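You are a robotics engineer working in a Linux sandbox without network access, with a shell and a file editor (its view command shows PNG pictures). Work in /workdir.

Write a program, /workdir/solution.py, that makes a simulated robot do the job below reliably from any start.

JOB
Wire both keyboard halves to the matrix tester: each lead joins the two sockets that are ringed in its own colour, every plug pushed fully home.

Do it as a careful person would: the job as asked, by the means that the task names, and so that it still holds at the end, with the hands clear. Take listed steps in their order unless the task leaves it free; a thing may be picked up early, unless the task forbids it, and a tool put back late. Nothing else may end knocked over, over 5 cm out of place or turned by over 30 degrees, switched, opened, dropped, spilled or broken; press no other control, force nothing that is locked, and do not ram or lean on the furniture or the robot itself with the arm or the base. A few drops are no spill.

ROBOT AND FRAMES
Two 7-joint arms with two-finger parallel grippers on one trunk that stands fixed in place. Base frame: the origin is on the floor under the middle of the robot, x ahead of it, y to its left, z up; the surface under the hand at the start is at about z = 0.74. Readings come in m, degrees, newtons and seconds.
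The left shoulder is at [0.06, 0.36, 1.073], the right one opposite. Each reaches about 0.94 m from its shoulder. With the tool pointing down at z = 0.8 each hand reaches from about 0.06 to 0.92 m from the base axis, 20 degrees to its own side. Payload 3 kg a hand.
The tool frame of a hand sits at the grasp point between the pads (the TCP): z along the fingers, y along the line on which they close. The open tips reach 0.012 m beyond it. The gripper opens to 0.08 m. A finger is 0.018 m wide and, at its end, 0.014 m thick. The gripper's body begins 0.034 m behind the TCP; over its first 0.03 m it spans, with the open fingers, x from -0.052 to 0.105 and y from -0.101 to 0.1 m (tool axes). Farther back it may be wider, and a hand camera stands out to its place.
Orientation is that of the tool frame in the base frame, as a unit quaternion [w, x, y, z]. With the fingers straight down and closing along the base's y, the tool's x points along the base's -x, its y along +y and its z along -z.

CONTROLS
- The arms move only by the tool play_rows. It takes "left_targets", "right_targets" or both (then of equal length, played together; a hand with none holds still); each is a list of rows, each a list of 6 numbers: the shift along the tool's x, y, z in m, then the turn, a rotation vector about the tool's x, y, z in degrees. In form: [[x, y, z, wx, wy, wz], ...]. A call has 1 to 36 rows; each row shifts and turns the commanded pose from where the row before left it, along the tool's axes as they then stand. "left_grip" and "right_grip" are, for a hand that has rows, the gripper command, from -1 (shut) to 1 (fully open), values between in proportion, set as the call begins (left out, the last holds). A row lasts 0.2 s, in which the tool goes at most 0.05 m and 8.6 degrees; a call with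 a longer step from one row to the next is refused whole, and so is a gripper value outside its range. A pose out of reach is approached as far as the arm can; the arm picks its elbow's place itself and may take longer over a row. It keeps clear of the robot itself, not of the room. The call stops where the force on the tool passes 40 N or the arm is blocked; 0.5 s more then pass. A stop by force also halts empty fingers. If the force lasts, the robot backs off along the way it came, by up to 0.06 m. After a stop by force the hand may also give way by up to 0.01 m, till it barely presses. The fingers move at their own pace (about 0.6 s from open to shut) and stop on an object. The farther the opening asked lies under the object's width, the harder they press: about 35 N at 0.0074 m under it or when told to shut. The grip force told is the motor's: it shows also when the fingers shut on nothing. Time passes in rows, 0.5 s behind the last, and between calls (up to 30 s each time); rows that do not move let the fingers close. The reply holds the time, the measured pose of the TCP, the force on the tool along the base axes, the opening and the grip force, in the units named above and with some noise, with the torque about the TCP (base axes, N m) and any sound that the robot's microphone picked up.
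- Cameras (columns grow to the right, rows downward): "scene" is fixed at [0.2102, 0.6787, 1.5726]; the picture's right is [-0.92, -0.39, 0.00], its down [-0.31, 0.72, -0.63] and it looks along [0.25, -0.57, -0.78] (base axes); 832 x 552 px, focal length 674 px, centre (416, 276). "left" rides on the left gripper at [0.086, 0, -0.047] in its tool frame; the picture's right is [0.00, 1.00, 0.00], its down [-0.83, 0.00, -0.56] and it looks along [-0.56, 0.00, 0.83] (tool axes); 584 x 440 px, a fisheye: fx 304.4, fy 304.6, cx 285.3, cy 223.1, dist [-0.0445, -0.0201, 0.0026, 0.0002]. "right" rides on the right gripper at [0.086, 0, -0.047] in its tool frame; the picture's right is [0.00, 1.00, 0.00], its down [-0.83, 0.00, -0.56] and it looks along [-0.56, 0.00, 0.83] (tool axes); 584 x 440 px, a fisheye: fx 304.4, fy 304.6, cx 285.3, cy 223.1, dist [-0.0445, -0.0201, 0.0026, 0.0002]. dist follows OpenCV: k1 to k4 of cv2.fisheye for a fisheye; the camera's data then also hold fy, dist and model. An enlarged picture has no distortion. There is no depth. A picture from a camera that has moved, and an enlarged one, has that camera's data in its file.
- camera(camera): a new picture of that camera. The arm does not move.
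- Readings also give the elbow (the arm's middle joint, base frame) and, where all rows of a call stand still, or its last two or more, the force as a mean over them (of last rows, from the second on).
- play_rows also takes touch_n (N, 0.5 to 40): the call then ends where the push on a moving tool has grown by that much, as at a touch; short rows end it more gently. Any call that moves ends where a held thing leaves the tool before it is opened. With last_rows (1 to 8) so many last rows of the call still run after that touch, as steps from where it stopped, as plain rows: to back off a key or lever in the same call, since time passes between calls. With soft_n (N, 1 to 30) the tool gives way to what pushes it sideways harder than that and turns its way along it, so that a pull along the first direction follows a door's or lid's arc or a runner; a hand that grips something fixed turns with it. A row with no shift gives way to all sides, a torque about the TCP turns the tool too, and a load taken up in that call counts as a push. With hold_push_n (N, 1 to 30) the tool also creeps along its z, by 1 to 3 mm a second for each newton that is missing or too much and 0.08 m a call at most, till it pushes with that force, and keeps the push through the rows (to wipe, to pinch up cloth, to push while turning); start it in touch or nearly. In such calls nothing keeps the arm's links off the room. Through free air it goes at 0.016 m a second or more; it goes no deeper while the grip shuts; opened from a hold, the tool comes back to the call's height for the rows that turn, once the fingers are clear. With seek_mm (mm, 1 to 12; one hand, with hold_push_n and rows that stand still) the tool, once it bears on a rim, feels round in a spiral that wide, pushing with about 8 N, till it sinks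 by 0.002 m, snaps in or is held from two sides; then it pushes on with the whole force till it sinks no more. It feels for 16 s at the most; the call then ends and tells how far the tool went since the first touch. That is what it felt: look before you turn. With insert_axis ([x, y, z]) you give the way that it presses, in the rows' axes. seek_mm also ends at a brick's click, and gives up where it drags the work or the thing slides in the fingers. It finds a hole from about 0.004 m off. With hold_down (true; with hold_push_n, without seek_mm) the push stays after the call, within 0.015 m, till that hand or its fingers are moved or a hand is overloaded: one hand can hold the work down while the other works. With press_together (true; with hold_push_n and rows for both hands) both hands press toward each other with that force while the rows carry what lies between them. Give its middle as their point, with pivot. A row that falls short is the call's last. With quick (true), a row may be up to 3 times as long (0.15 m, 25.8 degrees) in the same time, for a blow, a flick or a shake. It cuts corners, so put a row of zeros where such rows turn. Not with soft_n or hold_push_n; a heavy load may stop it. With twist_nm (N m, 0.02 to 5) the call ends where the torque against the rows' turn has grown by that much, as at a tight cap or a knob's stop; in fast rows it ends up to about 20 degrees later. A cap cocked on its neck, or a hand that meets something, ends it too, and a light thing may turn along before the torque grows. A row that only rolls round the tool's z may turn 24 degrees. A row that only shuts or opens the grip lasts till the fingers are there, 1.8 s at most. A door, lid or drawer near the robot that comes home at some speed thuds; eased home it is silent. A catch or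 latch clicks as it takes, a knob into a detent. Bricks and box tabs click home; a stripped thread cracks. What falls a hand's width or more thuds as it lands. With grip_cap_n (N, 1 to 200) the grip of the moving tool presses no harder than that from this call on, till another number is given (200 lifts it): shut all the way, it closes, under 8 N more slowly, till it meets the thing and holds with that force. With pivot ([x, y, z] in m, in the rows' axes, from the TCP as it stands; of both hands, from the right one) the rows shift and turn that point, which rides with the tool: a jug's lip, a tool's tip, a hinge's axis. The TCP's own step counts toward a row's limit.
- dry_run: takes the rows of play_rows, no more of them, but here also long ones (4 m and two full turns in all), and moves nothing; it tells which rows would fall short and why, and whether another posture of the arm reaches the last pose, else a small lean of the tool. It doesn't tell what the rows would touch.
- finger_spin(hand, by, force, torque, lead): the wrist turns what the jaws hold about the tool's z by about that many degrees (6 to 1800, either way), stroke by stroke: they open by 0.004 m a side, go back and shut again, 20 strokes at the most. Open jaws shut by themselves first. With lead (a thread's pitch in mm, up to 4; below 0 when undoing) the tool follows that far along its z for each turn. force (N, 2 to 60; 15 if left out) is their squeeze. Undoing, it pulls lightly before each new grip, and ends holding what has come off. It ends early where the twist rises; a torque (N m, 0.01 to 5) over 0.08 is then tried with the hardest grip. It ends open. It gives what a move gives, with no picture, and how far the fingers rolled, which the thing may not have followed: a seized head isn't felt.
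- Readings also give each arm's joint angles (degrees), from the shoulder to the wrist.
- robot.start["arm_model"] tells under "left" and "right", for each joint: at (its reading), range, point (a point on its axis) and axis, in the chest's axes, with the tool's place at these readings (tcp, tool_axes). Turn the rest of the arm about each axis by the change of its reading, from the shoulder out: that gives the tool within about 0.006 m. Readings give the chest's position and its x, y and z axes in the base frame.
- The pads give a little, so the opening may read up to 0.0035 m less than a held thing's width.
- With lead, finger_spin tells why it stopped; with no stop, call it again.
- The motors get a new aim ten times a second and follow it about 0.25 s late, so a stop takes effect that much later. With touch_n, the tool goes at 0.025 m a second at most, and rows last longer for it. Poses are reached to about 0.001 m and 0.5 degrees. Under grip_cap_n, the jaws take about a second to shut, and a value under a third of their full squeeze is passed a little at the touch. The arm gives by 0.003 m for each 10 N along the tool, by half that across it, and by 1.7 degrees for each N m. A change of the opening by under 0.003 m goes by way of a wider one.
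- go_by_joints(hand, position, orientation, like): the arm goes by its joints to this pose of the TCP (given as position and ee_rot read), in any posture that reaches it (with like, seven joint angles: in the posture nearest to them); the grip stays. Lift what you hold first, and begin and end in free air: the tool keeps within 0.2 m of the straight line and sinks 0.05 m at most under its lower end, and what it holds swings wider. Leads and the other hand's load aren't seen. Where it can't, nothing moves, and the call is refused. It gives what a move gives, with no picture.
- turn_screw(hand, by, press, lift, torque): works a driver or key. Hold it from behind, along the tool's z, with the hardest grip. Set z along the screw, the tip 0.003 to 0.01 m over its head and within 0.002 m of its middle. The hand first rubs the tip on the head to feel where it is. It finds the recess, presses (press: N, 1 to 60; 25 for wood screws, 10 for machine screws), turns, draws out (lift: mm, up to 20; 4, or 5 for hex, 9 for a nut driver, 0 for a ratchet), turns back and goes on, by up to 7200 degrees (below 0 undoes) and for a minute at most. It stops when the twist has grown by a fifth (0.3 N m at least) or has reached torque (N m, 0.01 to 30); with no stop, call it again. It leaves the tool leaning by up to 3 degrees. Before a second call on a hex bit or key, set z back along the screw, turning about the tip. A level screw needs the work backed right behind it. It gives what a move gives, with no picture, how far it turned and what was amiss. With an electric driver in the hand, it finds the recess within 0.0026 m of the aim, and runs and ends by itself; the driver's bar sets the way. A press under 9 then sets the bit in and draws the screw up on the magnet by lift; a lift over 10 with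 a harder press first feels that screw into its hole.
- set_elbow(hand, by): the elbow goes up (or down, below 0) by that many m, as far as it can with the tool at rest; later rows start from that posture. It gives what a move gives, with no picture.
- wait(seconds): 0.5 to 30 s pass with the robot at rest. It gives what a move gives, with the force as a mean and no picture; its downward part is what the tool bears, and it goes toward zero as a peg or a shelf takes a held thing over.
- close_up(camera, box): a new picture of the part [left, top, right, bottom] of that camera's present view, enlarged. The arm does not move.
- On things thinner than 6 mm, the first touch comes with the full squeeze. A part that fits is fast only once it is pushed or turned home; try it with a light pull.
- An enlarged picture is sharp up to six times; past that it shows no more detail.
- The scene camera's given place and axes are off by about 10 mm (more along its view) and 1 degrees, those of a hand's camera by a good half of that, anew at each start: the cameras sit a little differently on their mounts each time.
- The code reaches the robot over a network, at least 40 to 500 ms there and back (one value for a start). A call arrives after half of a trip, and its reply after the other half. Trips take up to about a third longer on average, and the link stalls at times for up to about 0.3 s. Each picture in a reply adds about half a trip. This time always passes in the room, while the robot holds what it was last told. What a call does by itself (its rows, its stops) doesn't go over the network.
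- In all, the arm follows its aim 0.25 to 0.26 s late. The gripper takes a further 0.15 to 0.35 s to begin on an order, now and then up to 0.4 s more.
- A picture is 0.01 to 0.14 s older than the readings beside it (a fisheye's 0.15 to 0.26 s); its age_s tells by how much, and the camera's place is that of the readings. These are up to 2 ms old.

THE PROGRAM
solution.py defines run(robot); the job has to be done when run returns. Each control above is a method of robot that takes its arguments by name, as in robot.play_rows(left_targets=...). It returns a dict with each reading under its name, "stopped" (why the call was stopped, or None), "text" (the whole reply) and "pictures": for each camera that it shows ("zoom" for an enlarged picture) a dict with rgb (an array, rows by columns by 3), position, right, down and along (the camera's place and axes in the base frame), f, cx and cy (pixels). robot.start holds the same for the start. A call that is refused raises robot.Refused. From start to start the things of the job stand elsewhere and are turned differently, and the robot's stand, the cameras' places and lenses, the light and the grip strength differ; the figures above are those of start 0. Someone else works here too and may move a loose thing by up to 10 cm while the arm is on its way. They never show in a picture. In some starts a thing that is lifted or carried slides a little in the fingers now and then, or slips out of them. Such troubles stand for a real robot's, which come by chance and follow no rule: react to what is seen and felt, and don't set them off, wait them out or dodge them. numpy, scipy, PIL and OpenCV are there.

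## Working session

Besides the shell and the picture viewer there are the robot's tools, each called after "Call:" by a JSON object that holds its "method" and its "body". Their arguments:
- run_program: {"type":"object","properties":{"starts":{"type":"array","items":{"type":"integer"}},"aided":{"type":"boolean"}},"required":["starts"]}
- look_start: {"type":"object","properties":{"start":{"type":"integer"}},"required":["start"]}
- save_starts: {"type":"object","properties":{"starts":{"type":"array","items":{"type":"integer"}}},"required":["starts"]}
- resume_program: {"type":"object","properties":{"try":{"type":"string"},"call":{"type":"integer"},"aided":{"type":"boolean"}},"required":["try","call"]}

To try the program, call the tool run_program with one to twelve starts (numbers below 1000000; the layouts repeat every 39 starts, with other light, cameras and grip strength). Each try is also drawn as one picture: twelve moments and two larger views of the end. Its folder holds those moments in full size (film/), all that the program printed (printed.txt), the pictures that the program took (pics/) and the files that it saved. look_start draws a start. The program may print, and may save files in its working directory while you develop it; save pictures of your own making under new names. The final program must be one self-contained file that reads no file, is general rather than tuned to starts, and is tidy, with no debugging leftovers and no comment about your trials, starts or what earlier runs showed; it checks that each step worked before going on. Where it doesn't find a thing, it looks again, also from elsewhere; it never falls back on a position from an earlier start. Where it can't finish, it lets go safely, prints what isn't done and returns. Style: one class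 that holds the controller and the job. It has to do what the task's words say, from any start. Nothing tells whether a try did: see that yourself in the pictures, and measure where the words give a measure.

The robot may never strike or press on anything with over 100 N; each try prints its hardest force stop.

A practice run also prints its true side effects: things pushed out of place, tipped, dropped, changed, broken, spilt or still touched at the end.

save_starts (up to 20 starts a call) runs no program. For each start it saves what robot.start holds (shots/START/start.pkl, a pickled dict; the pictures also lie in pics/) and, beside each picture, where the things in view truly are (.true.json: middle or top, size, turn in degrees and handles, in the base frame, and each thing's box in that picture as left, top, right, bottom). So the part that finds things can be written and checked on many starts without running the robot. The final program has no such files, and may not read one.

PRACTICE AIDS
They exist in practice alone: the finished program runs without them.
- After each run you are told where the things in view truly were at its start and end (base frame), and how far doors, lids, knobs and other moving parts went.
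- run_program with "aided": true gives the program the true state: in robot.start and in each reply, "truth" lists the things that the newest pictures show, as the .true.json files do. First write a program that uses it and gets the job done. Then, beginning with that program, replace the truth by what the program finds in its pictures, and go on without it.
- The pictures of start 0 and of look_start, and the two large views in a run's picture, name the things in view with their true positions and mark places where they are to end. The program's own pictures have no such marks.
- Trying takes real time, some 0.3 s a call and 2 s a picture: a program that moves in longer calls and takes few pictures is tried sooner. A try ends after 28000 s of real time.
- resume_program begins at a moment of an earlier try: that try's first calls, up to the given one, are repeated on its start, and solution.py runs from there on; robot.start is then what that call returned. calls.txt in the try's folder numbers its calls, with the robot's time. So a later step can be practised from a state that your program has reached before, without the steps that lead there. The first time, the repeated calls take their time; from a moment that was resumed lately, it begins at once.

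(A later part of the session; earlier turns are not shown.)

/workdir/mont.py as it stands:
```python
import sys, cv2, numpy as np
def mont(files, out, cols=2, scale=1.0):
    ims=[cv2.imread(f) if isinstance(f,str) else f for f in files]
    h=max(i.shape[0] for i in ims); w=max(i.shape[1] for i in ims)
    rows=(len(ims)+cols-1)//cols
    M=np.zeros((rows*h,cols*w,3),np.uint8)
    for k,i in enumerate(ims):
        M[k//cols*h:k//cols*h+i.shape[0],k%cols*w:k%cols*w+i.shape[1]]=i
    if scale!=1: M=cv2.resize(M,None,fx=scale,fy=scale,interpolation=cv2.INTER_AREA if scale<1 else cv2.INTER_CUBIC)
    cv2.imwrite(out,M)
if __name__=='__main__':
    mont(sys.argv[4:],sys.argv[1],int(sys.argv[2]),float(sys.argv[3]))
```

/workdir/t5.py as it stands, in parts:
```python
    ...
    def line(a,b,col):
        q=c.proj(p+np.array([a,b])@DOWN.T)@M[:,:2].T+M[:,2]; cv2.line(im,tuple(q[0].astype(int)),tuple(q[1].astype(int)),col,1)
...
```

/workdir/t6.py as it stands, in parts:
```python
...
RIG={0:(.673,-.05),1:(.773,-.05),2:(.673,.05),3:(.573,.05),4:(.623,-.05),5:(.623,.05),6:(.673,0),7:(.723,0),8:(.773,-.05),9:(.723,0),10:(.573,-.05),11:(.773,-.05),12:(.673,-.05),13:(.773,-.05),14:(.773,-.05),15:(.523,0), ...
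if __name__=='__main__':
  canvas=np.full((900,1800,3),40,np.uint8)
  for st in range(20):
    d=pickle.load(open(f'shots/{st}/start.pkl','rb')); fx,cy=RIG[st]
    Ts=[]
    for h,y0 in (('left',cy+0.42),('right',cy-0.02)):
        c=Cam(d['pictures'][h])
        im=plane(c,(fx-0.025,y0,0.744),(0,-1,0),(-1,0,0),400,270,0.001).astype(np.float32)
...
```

View /workdir/view/a.png

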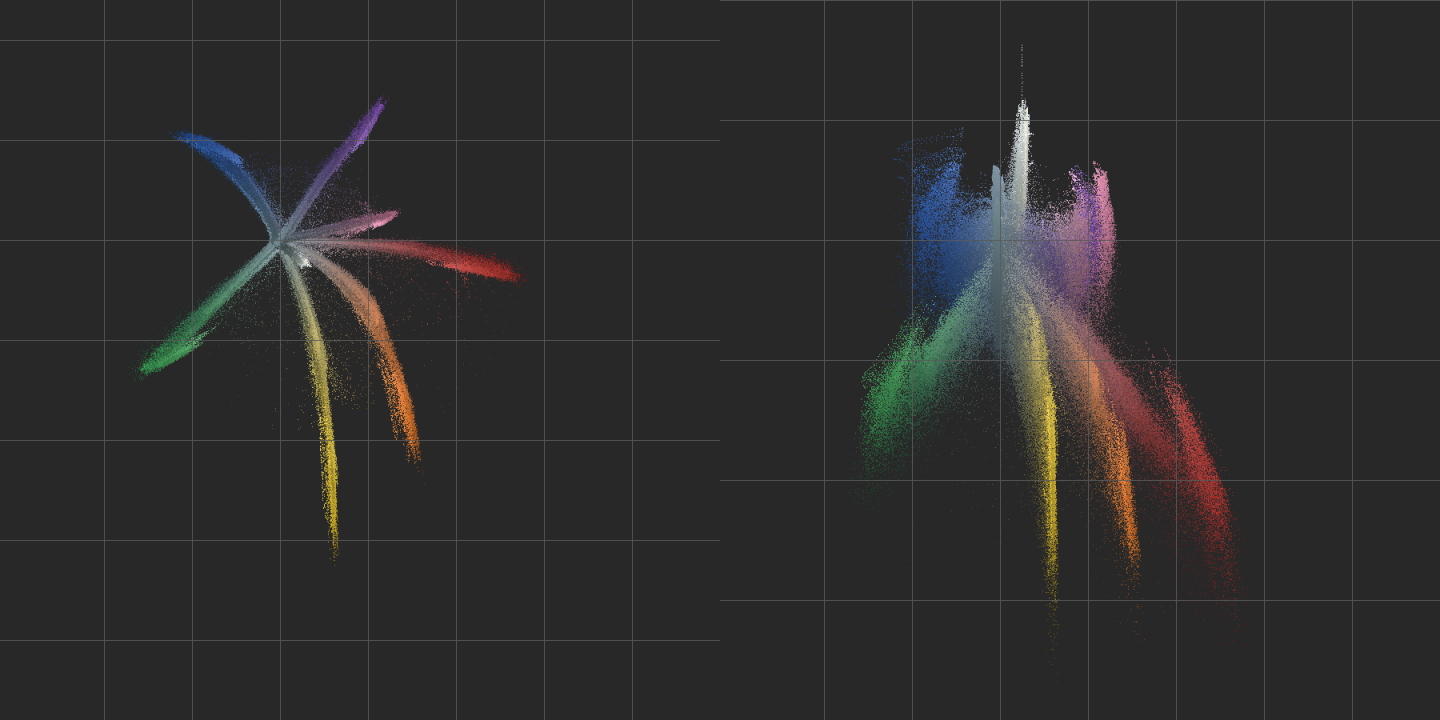

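```bash
cd /workdir; mkdir -p src; cat > src/a_head.py <<'E'
"""Wire both keyboard halves to the matrix tester.

The hand cameras find the row of sockets and calibrate themselves on it.  Each lead is then
lifted clear by one plug, laid down with its other plug on a free spot, and plugged in one end
after the other.  Lengths are in metres and angles in degrees.  A pose is a position of the TCP
with the tool's (yaw, pitch, roll).  Bench coordinates are (u, d, h): to the left along the row
of sockets from its middle, out from the boxes' front, and up from the table.
"""
import itertools
from types import SimpleNamespace as Record

import cv2
import numpy as np
from scipy import ndimage
from scipy.optimize import least_squares, linear_sum_assignment
from scipy.spatial.transform import Rotation

# The robot.
SIDE = {"left": 1, "right": -1}
SHOULDER = np.array([0.06, 0.36, 1.073])
WRIST_BACK, WRIST_ASIDE, LONGEST_ARM = 0.207, 0.088, 0.712
CAMERA_IN_TOOL = np.array([0.086, 0.0, -0.047])
FINGER_TIP, FINGER_WIDTH, FINGER_THICKNESS = 0.012, 0.018, 0.014
UP = np.array([0.0, 0.0, 1.0])

# The tester and the two fixtures.
TABLE_Z = 0.74
SOCKET_U = np.array([315, 279, 243, 207, 129, 93, 57, 21,
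                     -21, -57, -93, -129, -207, -243, -279, -315]) / 1000
SOCKET_H, RING_RADIUS = 0.038, 0.012
BOX_H, BOX_U, LABEL_D = 0.058, 0.342, -0.0105
KEYS_H, KEYS_U, KEYS_D = 0.077, 0.185, -0.03

# The leads.  A plug's nose is the front of its barrel, where the pin begins.
PIN, BARREL, BARREL_RADIUS, CABLE_RADIUS = 0.014, 0.026, 0.006, 0.0018
COLOURS = ("red", "orange", "yellow", "green", "blue", "purple", "pink", "white")
WHITE = COLOURS.index("white")
# Their (R, G, B) as multiples of the table's colour, up to brightness.
TINTS = np.array([[3.0, 1, 0.9], [2.05, 1, 0.41], [1.34, 1, 0.27], [0.52, 1, 0.57],
                  [0.66, 1, 1.62], [1.68, 1, 1.82], [1.82, 1, 1.13], [1.15, 1, 0.895]])
E
cat > src/b_vision.py <<'E'


# ---------------------------------------------------------------------------- geometry

def unit(vectors):
    return vectors / np.maximum(np.linalg.norm(vectors, axis=-1, keepdims=True), 1e-12)


def heading(yaw, climb=0.0):
    """The unit vector(s) of a compass direction and a climb."""
    yaw, climb = np.broadcast_arrays(np.radians(yaw), np.radians(climb))
    return np.stack([np.cos(yaw) * np.cos(climb), np.sin(yaw) * np.cos(climb), np.sin(climb)], -1)


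def bearing(vector):
    return np.degrees(np.arctan2(vector[1], vector[0]))


def wrap(angle):
    return (angle + 180) % 360 - 180


def tool_axes(angles):
    """At zero the fingers point down with the camera toward the robot; pitch leans them ahead."""
    yaw, pitch, roll = angles
    return Rotation.from_euler("ZXY", [yaw, roll, 180 - pitch], degrees=True).as_matrix()


def grid(*ranges):
    """All combinations of the given values, one to a row."""
    return np.stack(np.meshgrid(*ranges, indexing="ij"), -1).reshape(-1, len(ranges))


def spread(half, step):
    return step * np.arange(-round(half / step), round(half / step) + 1)


def to_base(bench, u, d, h=0.0):
    u, d, h = (np.asarray(value, float)[..., None] for value in (u, d, h))
    return bench.origin + u * heading(bench.yaw + 90) - d * heading(bench.yaw) + h * UP


def to_bench(bench, points):
    offset = points - bench.origin
    return offset @ heading(bench.yaw + 90), -offset @ heading(bench.yaw), offset @ UP


# ---------------------------------------------------------------------------- cameras

def make_view(picture, mount):
    """A picture with its camera; mount corrects the camera's given place (shift, then turn)."""
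    axes = Rotation.from_matrix(np.transpose([picture[k] for k in ("right", "down", "along")]))
    return Record(rgb=np.asarray(picture["rgb"], np.float32),
                  position=np.asarray(picture["position"]) + axes.apply(mount[:3]),
                  axes=(axes * Rotation.from_rotvec(mount[3:])).as_matrix(),
                  focal=np.array([picture["f"], picture.get("fy", picture["f"])]),
                  centre=np.array([picture["cx"], picture["cy"]]),
                  dist=picture["dist"] if picture.get("model") == "fisheye" else None)


def project(view, points):
    local = (points - view.position) @ view.axes
    if view.dist is None:
        scale = 1 / np.maximum(local[..., 2], 1e-6)
    else:
        off_axis = np.maximum(np.hypot(local[..., 0], local[..., 1]), 1e-9)
        angle = np.arctan2(off_axis, local[..., 2])
        scale = angle * np.polyval([*view.dist[::-1], 1], angle ** 2) / off_axis
    return local[..., :2] * scale[..., None] * view.focal + view.centre


def sample(view, image, points):
    """What an image of this view holds where it shows the points; zero outside of it."""
    pixels = project(view, points).astype(np.float32).reshape(-1, 2)
    padded = np.pad(pixels, ((0, -len(pixels) % 1024), (0, 0))).reshape(-1, 1024, 2)
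    values = cv2.remap(image, padded, None, cv2.INTER_LINEAR).reshape(-1, *image.shape[2:])
    return values[:len(pixels)].reshape(points.shape[:-1] + image.shape[2:])


# ---------------------------------------------------------------------------- colours

def chroma(rgb, table):
    """How a colour departs from the table's, whatever its brightness."""
    ratio = (rgb + 4) / (table + 4)
    return ratio / ratio.mean(-1, keepdims=True) - 1


TINT_CHROMA = (TINTS / TINTS.mean(-1, keepdims=True) - 1).astype(np.float32)


def lead_amounts(rgb, table, shade):
    """For each lead's colour, how fully each pixel shows it; shade is the table's light there."""
    tint = chroma(rgb, table).astype(np.float32)
    strength = np.linalg.norm(tint, axis=-1)
    agreement = unit(tint) @ unit(TINT_CHROMA).T
    amounts = np.clip(tint @ TINT_CHROMA.T / (TINT_CHROMA ** 2).sum(1) * 2.2 - 0.45, 0, 1)
    nearest = agreement[..., :WHITE].argmax(-1)
    for colour in range(WHITE):
        amounts[..., colour] *= (nearest == colour) & (strength > 0.13)
    light = (rgb / table).min(-1) / shade
    coloured = cv2.dilate(amounts[..., :WHITE].max(-1), np.ones((3, 3)))
    amounts[..., WHITE] *= (np.clip((light - 0.8) / 0.3, 0, 1) * (strength < 0.25)
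                            * (agreement[..., WHITE] > 0.75) * (coloured < 0.5))
    amounts[rgb.max(-1) < 14] = 0
    return np.ascontiguousarray(np.moveaxis(amounts, -1, 0))


def table_shade(rgb, table):
    """How brightly the table is lit around each pixel."""
    light = cv2.resize((rgb / table).mean(-1).astype(np.float32), None, fx=1 / 8, fy=1 / 8,
                       interpolation=cv2.INTER_AREA)
    tint = cv2.resize(np.linalg.norm(chroma(cv2.blur(rgb, (3, 3)), table), axis=-1),
                      light.shape[::-1], interpolation=cv2.INTER_AREA)
    bare = (tint < 0.07).astype(np.float32)
    usual = np.median(light[bare > 0]) if bare.any() else np.median(light)
    bare *= light > 0.45 * usual
    blurred = [cv2.GaussianBlur(a, (0, 0), 3) for a in (light * bare, bare)]
    return cv2.resize((blurred[0] + 0.02 * usual) / (blurred[1] + 0.02), rgb.shape[1::-1])


def read_colours(view, table):
    """Adds to a view the leads' colours and what else is not bare table."""
    rgb = cv2.GaussianBlur(view.rgb, (0, 0), 0.6 if view.dist is not None else 1.2)
    shade = table_shade(rgb, table)
    view.leads = lead_amounts(rgb, table, shade)
    light = (rgb / table).mean(-1) / shade
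    tint = np.linalg.norm(chroma(cv2.blur(rgb, (3, 3)), table), axis=-1)
    view.bare = ((tint < 0.09) & (light > 0.5) & (light < 1.25)).astype(np.float32)
    return view


# ---------------------------------------------------------------------------- sockets

def find_bench(view):
    """The row of coloured labels on the dark boxes gives the sockets' rough place, or None."""
    xs, ys = np.arange(1.0, 0.35, -0.002), np.arange(0.7, -0.7, -0.002)
    points = grid(xs, ys, [TABLE_Z + BOX_H]).reshape(len(xs), len(ys), 3)
    light = np.log(sample(view, view.rgb, points).max(-1) + 8)
    label = cv2.erode(cv2.blur(light, (3, 1)), np.ones((3, 7)))
    beside, behind = cv2.blur(light, (3, 5)), cv2.blur(light, (11, 1))
    around = np.maximum.reduce([np.roll(beside, 9, 1), np.roll(beside, -9, 1),
                                np.roll(behind, 7, 0)])
    contrast = cv2.dilate(np.clip(label - around, 0, 0.7), np.ones((3, 3)))
    contrast = cv2.GaussianBlur(contrast, (0, 0), 1)
    best, bench = 4.0, None
    for yaw in spread(25, 0.5):
        shifts = np.round(SOCKET_U[:, None] * heading(yaw + 90)[:2] / 0.002).astype(int)
        total = sum(np.roll(contrast, shift, (0, 1)) for shift in shifts)
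        if total.max() > best:
            best = total.max()
            origin = points.reshape(-1, 3)[total.argmax()] + LABEL_D * heading(yaw) - BOX_H * UP
            bench = Record(origin=origin, yaw=yaw)
    return bench


def fit_ring(view, centre, yaw, search):
    """The true centre and the colour of the ring that is expected at centre, or None."""
    across = heading(yaw + 90)
    turns = np.linspace(0, 2 * np.pi, 48, endpoint=False)
    spokes = np.cos(turns)[:, None] * across + np.sin(turns)[:, None] * UP
    light = np.log(view.rgb.max(-1) + 5)
    places = centre + grid(*[spread(search, 0.001)] * 2) @ np.array([across, UP])
    inside, outside = (sample(view, light, places[:, None] + radius * spokes).mean(-1)
                       for radius in (RING_RADIUS - 0.002, RING_RADIUS + 0.002))
    centre = places[np.argmax(inside - outside)]
    radii = RING_RADIUS + spread(0.004, 0.0001)
    model = np.c_[np.cos(turns), np.sin(turns), np.ones(len(turns))]
    for _ in range(2):
        values = sample(view, view.rgb, centre + spokes[:, None] * radii[:, None])
        colour, face = np.median(values[:, :10], (0, 1)), np.median(values[:, -10:], (0, 1))
        step = colour - face
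        if step.max() < 8:
            return None
        edge = radii[0] + 0.0001 * (np.clip((values - face) @ step / (step @ step), 0, 1).sum(1)
                                    - 0.5)
        good = np.ones(len(turns), bool)
        for _ in range(3):
            fit = np.linalg.lstsq(model[good], edge[good], rcond=None)[0]
            miss = np.abs(edge - model @ fit)
            good = miss < max(3.5 * np.median(miss), 1e-4)
        centre = centre + fit[0] * across + fit[1] * UP
    if np.sqrt(np.mean(miss ** 2)) > 0.0005 or abs(fit[2] - RING_RADIUS) > 0.0015:
        return None
    return Record(centre=centre, colour=colour)


def calibrate(pictures, bench):
    """Fits the bench and both cameras' mounts to the rings in the (hand, picture) pairs."""
    def unpack(x):
        return Record(origin=x[:3], yaw=np.degrees(x[3])), {"left": x[4:10], "right": x[10:]}

    def misses(x):
        bench, mounts = unpack(x)
        views = [make_view({**picture, "rgb": ()}, mounts[hand]) for hand, picture in pictures]
        sockets = to_base(bench, SOCKET_U, 0, SOCKET_H)
        return np.concatenate([project(views[s.view], sockets[s.socket]) - s.pixel
                               for s in sightings] + [20 * x[4:]])

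    x = np.r_[bench.origin, np.radians(bench.yaw), np.zeros(12)]
    for search in (0.016, 0.005, 0.002):
        bench, mounts = unpack(x)
        sightings = []
        for number, (hand, picture) in enumerate(pictures):
            view = make_view(picture, mounts[hand])
            for socket in np.flatnonzero(SOCKET_U * SIDE[hand] > 0):
                centre = to_base(bench, SOCKET_U[socket], 0, SOCKET_H)
                ring = fit_ring(view, centre, bench.yaw, search)
                if ring:
                    sightings.append(Record(view=number, hand=hand, socket=socket,
                                            pixel=project(view, ring.centre), colour=ring.colour))
        result = least_squares(misses, x, loss="soft_l1", f_scale=0.3, x_scale=1e-3)
        x = result.x
    close = np.hypot(*result.fun[:-12].reshape(-1, 2).T) < 1
    return *unpack(x), list(itertools.compress(sightings, close))


# ---------------------------------------------------------------------------- plugs

def plug_outline(view, noses, axes, margin):
    """Points along the silhouettes of plugs, moved outward by margin (inward, below zero)."""
    sight = unit(view.position - noses + axes * BARREL / 2)
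    side = unit(np.cross(axes, sight))
    top = np.cross(side, axes) * np.where((sight * axes).sum(-1, keepdims=True) < 0, 1, -1)
    stations = [(back, BARREL_RADIUS, 0) for back in np.linspace(0.003, 0.023, 5)]
    stations += [(-margin, BARREL_RADIUS, turn) for turn in (25, 45, 65)]
    stations += [(BARREL + margin, BARREL_RADIUS, turn) for turn in (-15, -35)]
    stations += [(0.032, 0.0033, 0), (0.035, 0.0029, 0), (0.04, CABLE_RADIUS, 0),
                 (0.045, CABLE_RADIUS, 0)]
    back, radius, turn = np.array(stations + [(b, r, 180 - t) for b, r, t in stations]).T[..., None]
    rim = np.cos(np.radians(turn)) * side[:, None] + np.sin(np.radians(turn)) * top[:, None]
    return noses[:, None] - back * axes[:, None] + np.maximum(radius + margin, 0) * rim


def plug_match(view, colour, noses, axes, margin):
    """Near 1 where a plug of that colour fills the outline and ends at it."""
    inside, outside = (sample(view, view.leads[colour], plug_outline(view, noses, axes, m))
                       for m in (-margin, margin))
    return (inside - outside).mean(-1)


def fit_plug(views, colour, middle, yaw, search, turn):
    """Fits a lying plug near the given middle of its barrel.  From one view its height is taken
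    as given; from more it is measured, along the first view's line of sight."""
    sight = views[0].position - middle
    steps = np.array([[1, 0, 0], [0, 1, 0], sight / sight[2]])
    free = len(views) > 1
    climb = 0.0
    levels = [(search, 0.002, turn, 10, 0.002, np.arange(-0.002, 0.03, 0.003), [0]),
              (0.002, 0.001, 8, 4, 0.0015, spread(0.003, 0.0015), spread(20, 10)),
              (0.0008, 0.0004, 3, 1.5, 0.001, spread(0.0012, 0.0006), spread(6, 3))]
    for half, step, half_turn, turn_step, margin, rises, climbs in levels:
        tries = grid(spread(half, step), spread(half, step), rises if free else [0],
                     spread(half_turn, turn_step), climbs if free else [0])
        middles = middle + tries[:, :3] @ steps
        axes = heading(yaw + tries[:, 3], climb + tries[:, 4])
        scores = np.mean([plug_match(view, colour, middles + axes * BARREL / 2, axes, margin)
                          for view in views], 0)
        best = scores.argmax()
        middle, yaw, climb = middles[best], wrap(yaw + tries[best, 3]), climb + tries[best, 4]
    match = np.mean([plug_match(view, colour, (middle + axes[best] * BARREL / 2)[None],
                                axes[[best]], 0.002) for view in views])
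    return Record(colour=colour, middle=middle, yaw=yaw, climb=climb, match=match)


def make_chart(view, bench, u, d):
    """The table from above at a pixel a millimetre, between the limits u and d."""
    us, ds = np.arange(*u, 0.001), np.arange(*d, 0.001)
    points = to_base(bench, us[None], ds[:, None], 0.004)
    leads = np.array([sample(view, amount, points) for amount in view.leads])
    taken = (sample(view, view.bare, points) < 0.5).astype(np.uint8)
    disc = cv2.getStructuringElement(cv2.MORPH_ELLIPSE, (9, 9))
    return Record(view=view, bench=bench, us=us, ds=ds, points=points, leads=leads, taken=taken,
                  bulky=cv2.morphologyEx(taken, cv2.MORPH_OPEN, disc))


def chart_at(chart, layer, points):
    """A layer's values under the points; beyond the chart's edge, those at the edge."""
    u, d, _ = to_bench(chart.bench, points)
    index = [(d - chart.ds[0]) * 1000, (u - chart.us[0]) * 1000]
    return ndimage.map_coordinates(layer, index, order=0, mode="nearest")


def find_plugs(chart, colour):
    """The plugs of one colour that lie on the charted part of the table, best first."""
    blobs = cv2.GaussianBlur(chart.leads[colour], (0, 0), 4.5)
    peaks = np.argwhere((blobs == cv2.dilate(blobs, np.ones((15, 15)))) & (blobs > 0.42))
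    plugs = []
    for row, column in sorted(peaks, key=lambda peak: -blobs[tuple(peak)])[:14]:
        middle = to_base(chart.bench, chart.us[column], chart.ds[row], BARREL_RADIUS)
        plugs.append(fit_plug([chart.view], colour, middle, 0, 0.008, 180))
    kept = []
    for plug in sorted(plugs, key=lambda plug: -plug.match):
        if plug.match > 0.4 and all(np.linalg.norm(plug.middle - other.middle) > 0.012
                                    for other in kept):
            kept.append(plug)
    return kept
E
cat > t7.py <<'E'
import pickle,json,time,sys
exec(open('src/a_head.py').read()+open('src/b_vision.py').read())
from t6 import RIG
from mont import mont
PAL=np.array([[255,0,0],[255,140,0],[255,255,0],[0,200,0],[0,80,255],[160,0,255],[255,130,200],[255,255,255]])
def draw(chart,plugs,k=1):
    rgb=sample(chart.view,chart.view.rgb,chart.points).clip(0,255)
    seg=np.einsum('chw,ck->hwk',chart.leads,PAL).clip(0,255)+(chart.taken*(chart.leads.max(0)<0.2))[...,None]*(50+40*chart.bulky[...,None])
    out=[]
    for im in (rgb,seg):
        im=np.ascontiguousarray(im.clip(0,255).astype(np.uint8)[:,::-1])
        if im is not rgb and len(out)==0:
          for p in plugs:
            def px(P):
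                u,d,_=to_bench(chart.bench,P); return int((chart.us[-1]-u)*1000),int((d-chart.ds[0])*1000)
            cv2.line(im,px(p.middle),px(p.middle+heading(p.yaw)*0.03),(0,0,0),1); cv2.circle(im,px(p.middle),2,(0,0,0),-1)
            cv2.putText(im,'%.2f'%p.match,px(p.middle+[0.008,0.01,0]),0,0.35,(0,0,0),1)
        out.append(im[...,::-1])
    return np.vstack(out)
if __name__=='__main__':
  ims=[]
  for st in range(20):
    d=pickle.load(open(f'shots/{st}/start.pkl','rb')); fx,cy=RIG[st]
    th=[t for t in json.load(open(f'shots/{st}/pics/000_scene.true.json'))['things'] if 'plug' in t['name']]
    for h in ('left','right'):
        t=time.time()
        v=make_view(d['pictures'][h],np.zeros(6)); b=find_bench(v)
        s=f'{st} {h[0]} '+('none' if b is None else '%4.0f %4.0f %4.1f'%((b.origin[0]-fx)*1e3,(b.origin[1]-cy)*1e3,b.yaw))
        b=Record(origin=np.array([fx,cy,0.74]),yaw=0)
        P=to_base(b,SIDE[h]*np.linspace(0.02,0.4,40)[None],np.linspace(0.03,0.2,30)[:,None]); c=sample(v,v.rgb,P).reshape(-1,3); T=np.median(c[c.max(1)>20],0)
        read_colours(v,T)
        ch=make_chart(v,b,sorted((-0.12*SIDE[h],0.56*SIDE[h])),(0.0,0.34))
        plugs=[p for k in (range(4) if h=='left' else range(4,8)) for p in find_plugs(ch,k)]
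        s+=' '+' '.join('%s%.2f'%(COLOURS[p.colour][:2],p.match) for p in plugs)
        print(s,'%.1fs'%(time.time()-t))
        ims.append(draw(ch,plugs))
  pickle.dump(ims,open('view/ims.pkl','wb'))
  mont([ims[i] for i in (3,5,13,23,28,32)],'view/a.png',3,0.9)
E
python3 t7.py
```

```text
0 l    5    2  0.5 re0.96 re0.96 ye0.95 ye0.91 gr0.94 gr0.94 1.9s
0 r   -7   -4 -0.5 bl0.99 bl0.97 pu0.95 pi0.94 pi0.93 pi0.57 pi0.55 pi0.54 wh0.99 wh0.97 1.8s
1 l   -4  -10  0.0 re1.00 re0.98 or0.98 or0.96 or0.50 or0.49 ye0.98 ye0.91 ye0.50 ye0.50 gr1.00 gr0.97 1.8s
1 r    6    2  0.0 bl0.97 bl0.93 pu0.98 pu0.98 pi0.91 pi0.86 pi0.56 pi0.55 pi0.53 pi0.53 pi0.50 pi0.49 wh0.99 wh0.98 wh0.54 wh0.54 wh0.50 wh0.47 2.4s
2 l    2   -6  0.0 re0.98 re0.87 or0.96 or0.89 ye0.95 ye0.93 gr0.96 gr0.95 1.6s
2 r   -7   -6 -0.5 bl0.98 bl0.97 pu0.99 pu0.99 pi0.97 pi0.96 pi0.59 pi0.55 pi0.54 pi0.53 pi0.52 pi0.50 pi0.49 wh0.99 wh0.99 1.7s
3 l    2   -8  0.0 re0.98 re0.97 ye0.94 ye0.92 1.3s
3 r    3  -10  0.5 bl0.98 bl0.98 pu1.00 pu0.96 pi0.98 pi0.93 pi0.56 pi0.56 pi0.54 pi0.52 pi0.51 pi0.51 wh0.99 wh0.97 1.8s
4 l   -6   -0  0.0 re0.47 or0.46 or0.44 ye0.48 ye0.45 ye0.45 ye0.40 1.4s
4 r  -10    2  0.0 bl0.98 bl0.92 pu0.91 pi0.95 pi0.91 pi0.56 pi0.55 pi0.54 pi0.54 pi0.54 pi0.53 pi0.51 wh0.98 wh0.98 wh0.45 1.9s
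5 l   -6  -12  0.0 re0.98 re0.98 ye0.95 ye0.94 gr0.48 1.4s
5 r    2    4  0.0 bl1.00 bl1.00 pu1.00 pu0.99 pi0.97 pi0.96 wh0.94 wh0.44 1.5s
6 l   -1    2  0.5 re0.98 re0.97 or0.95 ye0.97 ye0.92 gr0.99 gr0.88 1.7s
6 r   12   -0  0.0 bl0.99 bl0.93 pu1.00 pu0.98 pi0.90 pi0.89 pi0.56 pi0.52 pi0.51 pi0.50 pi0.48 pi0.47 wh0.98 wh0.97 wh0.57 wh0.52 wh0.50 wh0.50 wh0.49 wh0.49 wh0.46 wh0.43 2.6s
7 l    6   -6  0.0 re0.97 re0.97 or0.97 or0.96 or0.48 or0.43 ye0.96 ye0.94 gr0.96 gr0.95 1.6s
7 r   -7   -6  0.5 bl0.99 bl0.97 pu1.00 pu0.99 pi0.97 pi0.95 pi0.56 pi0.53 pi0.53 pi0.51 pi0.50 pi0.50 pi0.48 wh0.97 wh0.96 wh0.54 wh0.54 wh0.54 wh0.52 wh0.51 wh0.49 wh0.46 2.3s
8 l   12  -14  0.0 re0.99 re0.98 or1.00 or0.94 or0.47 or0.44 ye0.98 ye0.96 gr0.97 gr0.97 1.6s
8 r   -5    2 -0.5 bl0.95 bl0.95 pu0.99 pu0.96 pi0.98 pi0.90 pi0.50 wh0.99 wh0.95 1.6s
9 l    3    8  0.5 re1.00 re0.97 or0.99 or0.95 or0.46 or0.45 ye0.98 ye0.93 gr0.98 gr0.96 1.5s
9 r   -5   -4  0.5 bl0.96 bl0.96 pu0.99 pu0.99 pi0.95 pi0.88 pi0.56 pi0.56 pi0.54 pi0.53 pi0.51 pi0.50 pi0.50 wh0.99 wh0.98 2.2s
10 l    3    8 -0.5 ye0.98 ye0.98 1.1s
10 r    7  -22 -0.5 bl0.97 pi0.98 pi0.97 pi0.48 wh0.99 wh0.87 wh0.49 1.6s
11 l   -3    6 -0.5 re0.94 re0.93 or0.99 or0.99 or0.46 or0.43 ye0.94 ye0.70 gr0.98 gr0.95 1.8s
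11 r    2    2  0.0 bl0.95 bl0.93 pu0.97 pu0.96 pi0.88 pi0.80 pi0.56 pi0.54 pi0.52 pi0.50 pi0.49 wh0.97 wh0.95 wh0.55 wh0.55 wh0.54 wh0.53 wh0.52 wh0.52 wh0.51 2.2s
12 l   -4   -8  0.0 re0.99 re0.98 or0.99 or0.98 or0.46 or0.45 ye0.99 ye0.98 gr1.00 gr0.99 1.5s
12 r    0   -2  0.0 bl1.00 bl0.98 pu0.95 pi0.97 pi0.58 pi0.57 pi0.57 pi0.52 pi0.52 pi0.52 pi0.51 pi0.43 wh1.00 wh0.99 2.0s
13 l   -7   10  0.5 re1.00 re0.98 or0.95 or0.74 or0.47 or0.44 ye0.98 ye0.96 gr0.97 gr0.94 1.7s
13 r    0    4  0.0 bl0.97 bl0.94 pu1.00 pu0.99 pi0.95 pi0.88 pi0.58 pi0.57 pi0.53 pi0.52 pi0.52 pi0.47 wh0.98 wh0.97 wh0.52 wh0.52 wh0.47 wh0.47 wh0.46 2.3s
14 l   -1    6  0.5 re1.00 re0.96 re0.51 or0.99 or0.99 or0.57 or0.53 or0.45 ye0.98 ye0.90 ye0.49 ye0.48 gr0.98 gr0.94 1.6s
14 r    4   -2  0.0 bl1.00 bl0.99 pu0.99 pu0.99 pi0.97 pi0.93 pi0.57 pi0.56 pi0.54 pi0.53 pi0.52 pi0.52 pi0.51 wh0.99 wh0.98 2.0s
15 l    0   -2  0.0 re1.00 re0.99 or0.44 ye0.99 ye0.98 1.2s
15 r  -12    4  0.0 bl0.88 bl0.50 bl0.49 pu0.51 pu0.47 pi0.48 pi0.47 wh0.52 wh0.49 wh0.46 1.3s
16 l   -4   -4  0.0 re0.99 re0.89 or0.98 or0.96 or0.51 or0.47 ye0.96 ye0.91 ye0.48 gr0.97 gr0.97 1.6s
16 r    4   -0  0.0 bl0.99 bl0.85 pu0.99 pu0.97 pi0.90 pi0.90 pi0.57 pi0.55 pi0.55 pi0.54 pi0.52 pi0.50 pi0.50 pi0.49 pi0.49 wh1.00 wh0.98 2.2s
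17 l    3    4  0.5 re0.97 re0.93 or0.98 or0.96 or0.57 or0.53 ye0.97 ye0.93 gr0.97 gr0.96 1.3s
17 r   -6   -0  0.0 bl0.99 bl0.98 pu1.00 pu0.97 pi0.97 pi0.95 pi0.58 pi0.55 pi0.55 pi0.53 pi0.50 wh0.99 wh0.97 1.6s
18 l  -19   -0  0.5 re1.00 re0.99 or0.99 or0.97 or0.52 or0.45 ye0.97 ye0.95 ye0.51 ye0.46 ye0.45 ye0.43 gr1.00 gr0.99 1.9s
18 r   -2   -6  0.0 bl0.99 bl0.95 pi0.96 pi0.96 pi0.57 pi0.55 pi0.55 pi0.54 pi0.54 pi0.51 wh1.00 1.7s
19 l    2   -6  0.0 re0.98 re0.96 or0.99 or0.98 or0.54 or0.52 ye0.92 ye0.92 gr0.98 gr0.93 1.7s
19 r    1   -8  0.5 bl0.99 bl0.98 pu1.00 pu0.95 pi0.97 pi0.95 pi0.56 pi0.53 pi0.51 wh1.00 wh0.95 1.6s
```

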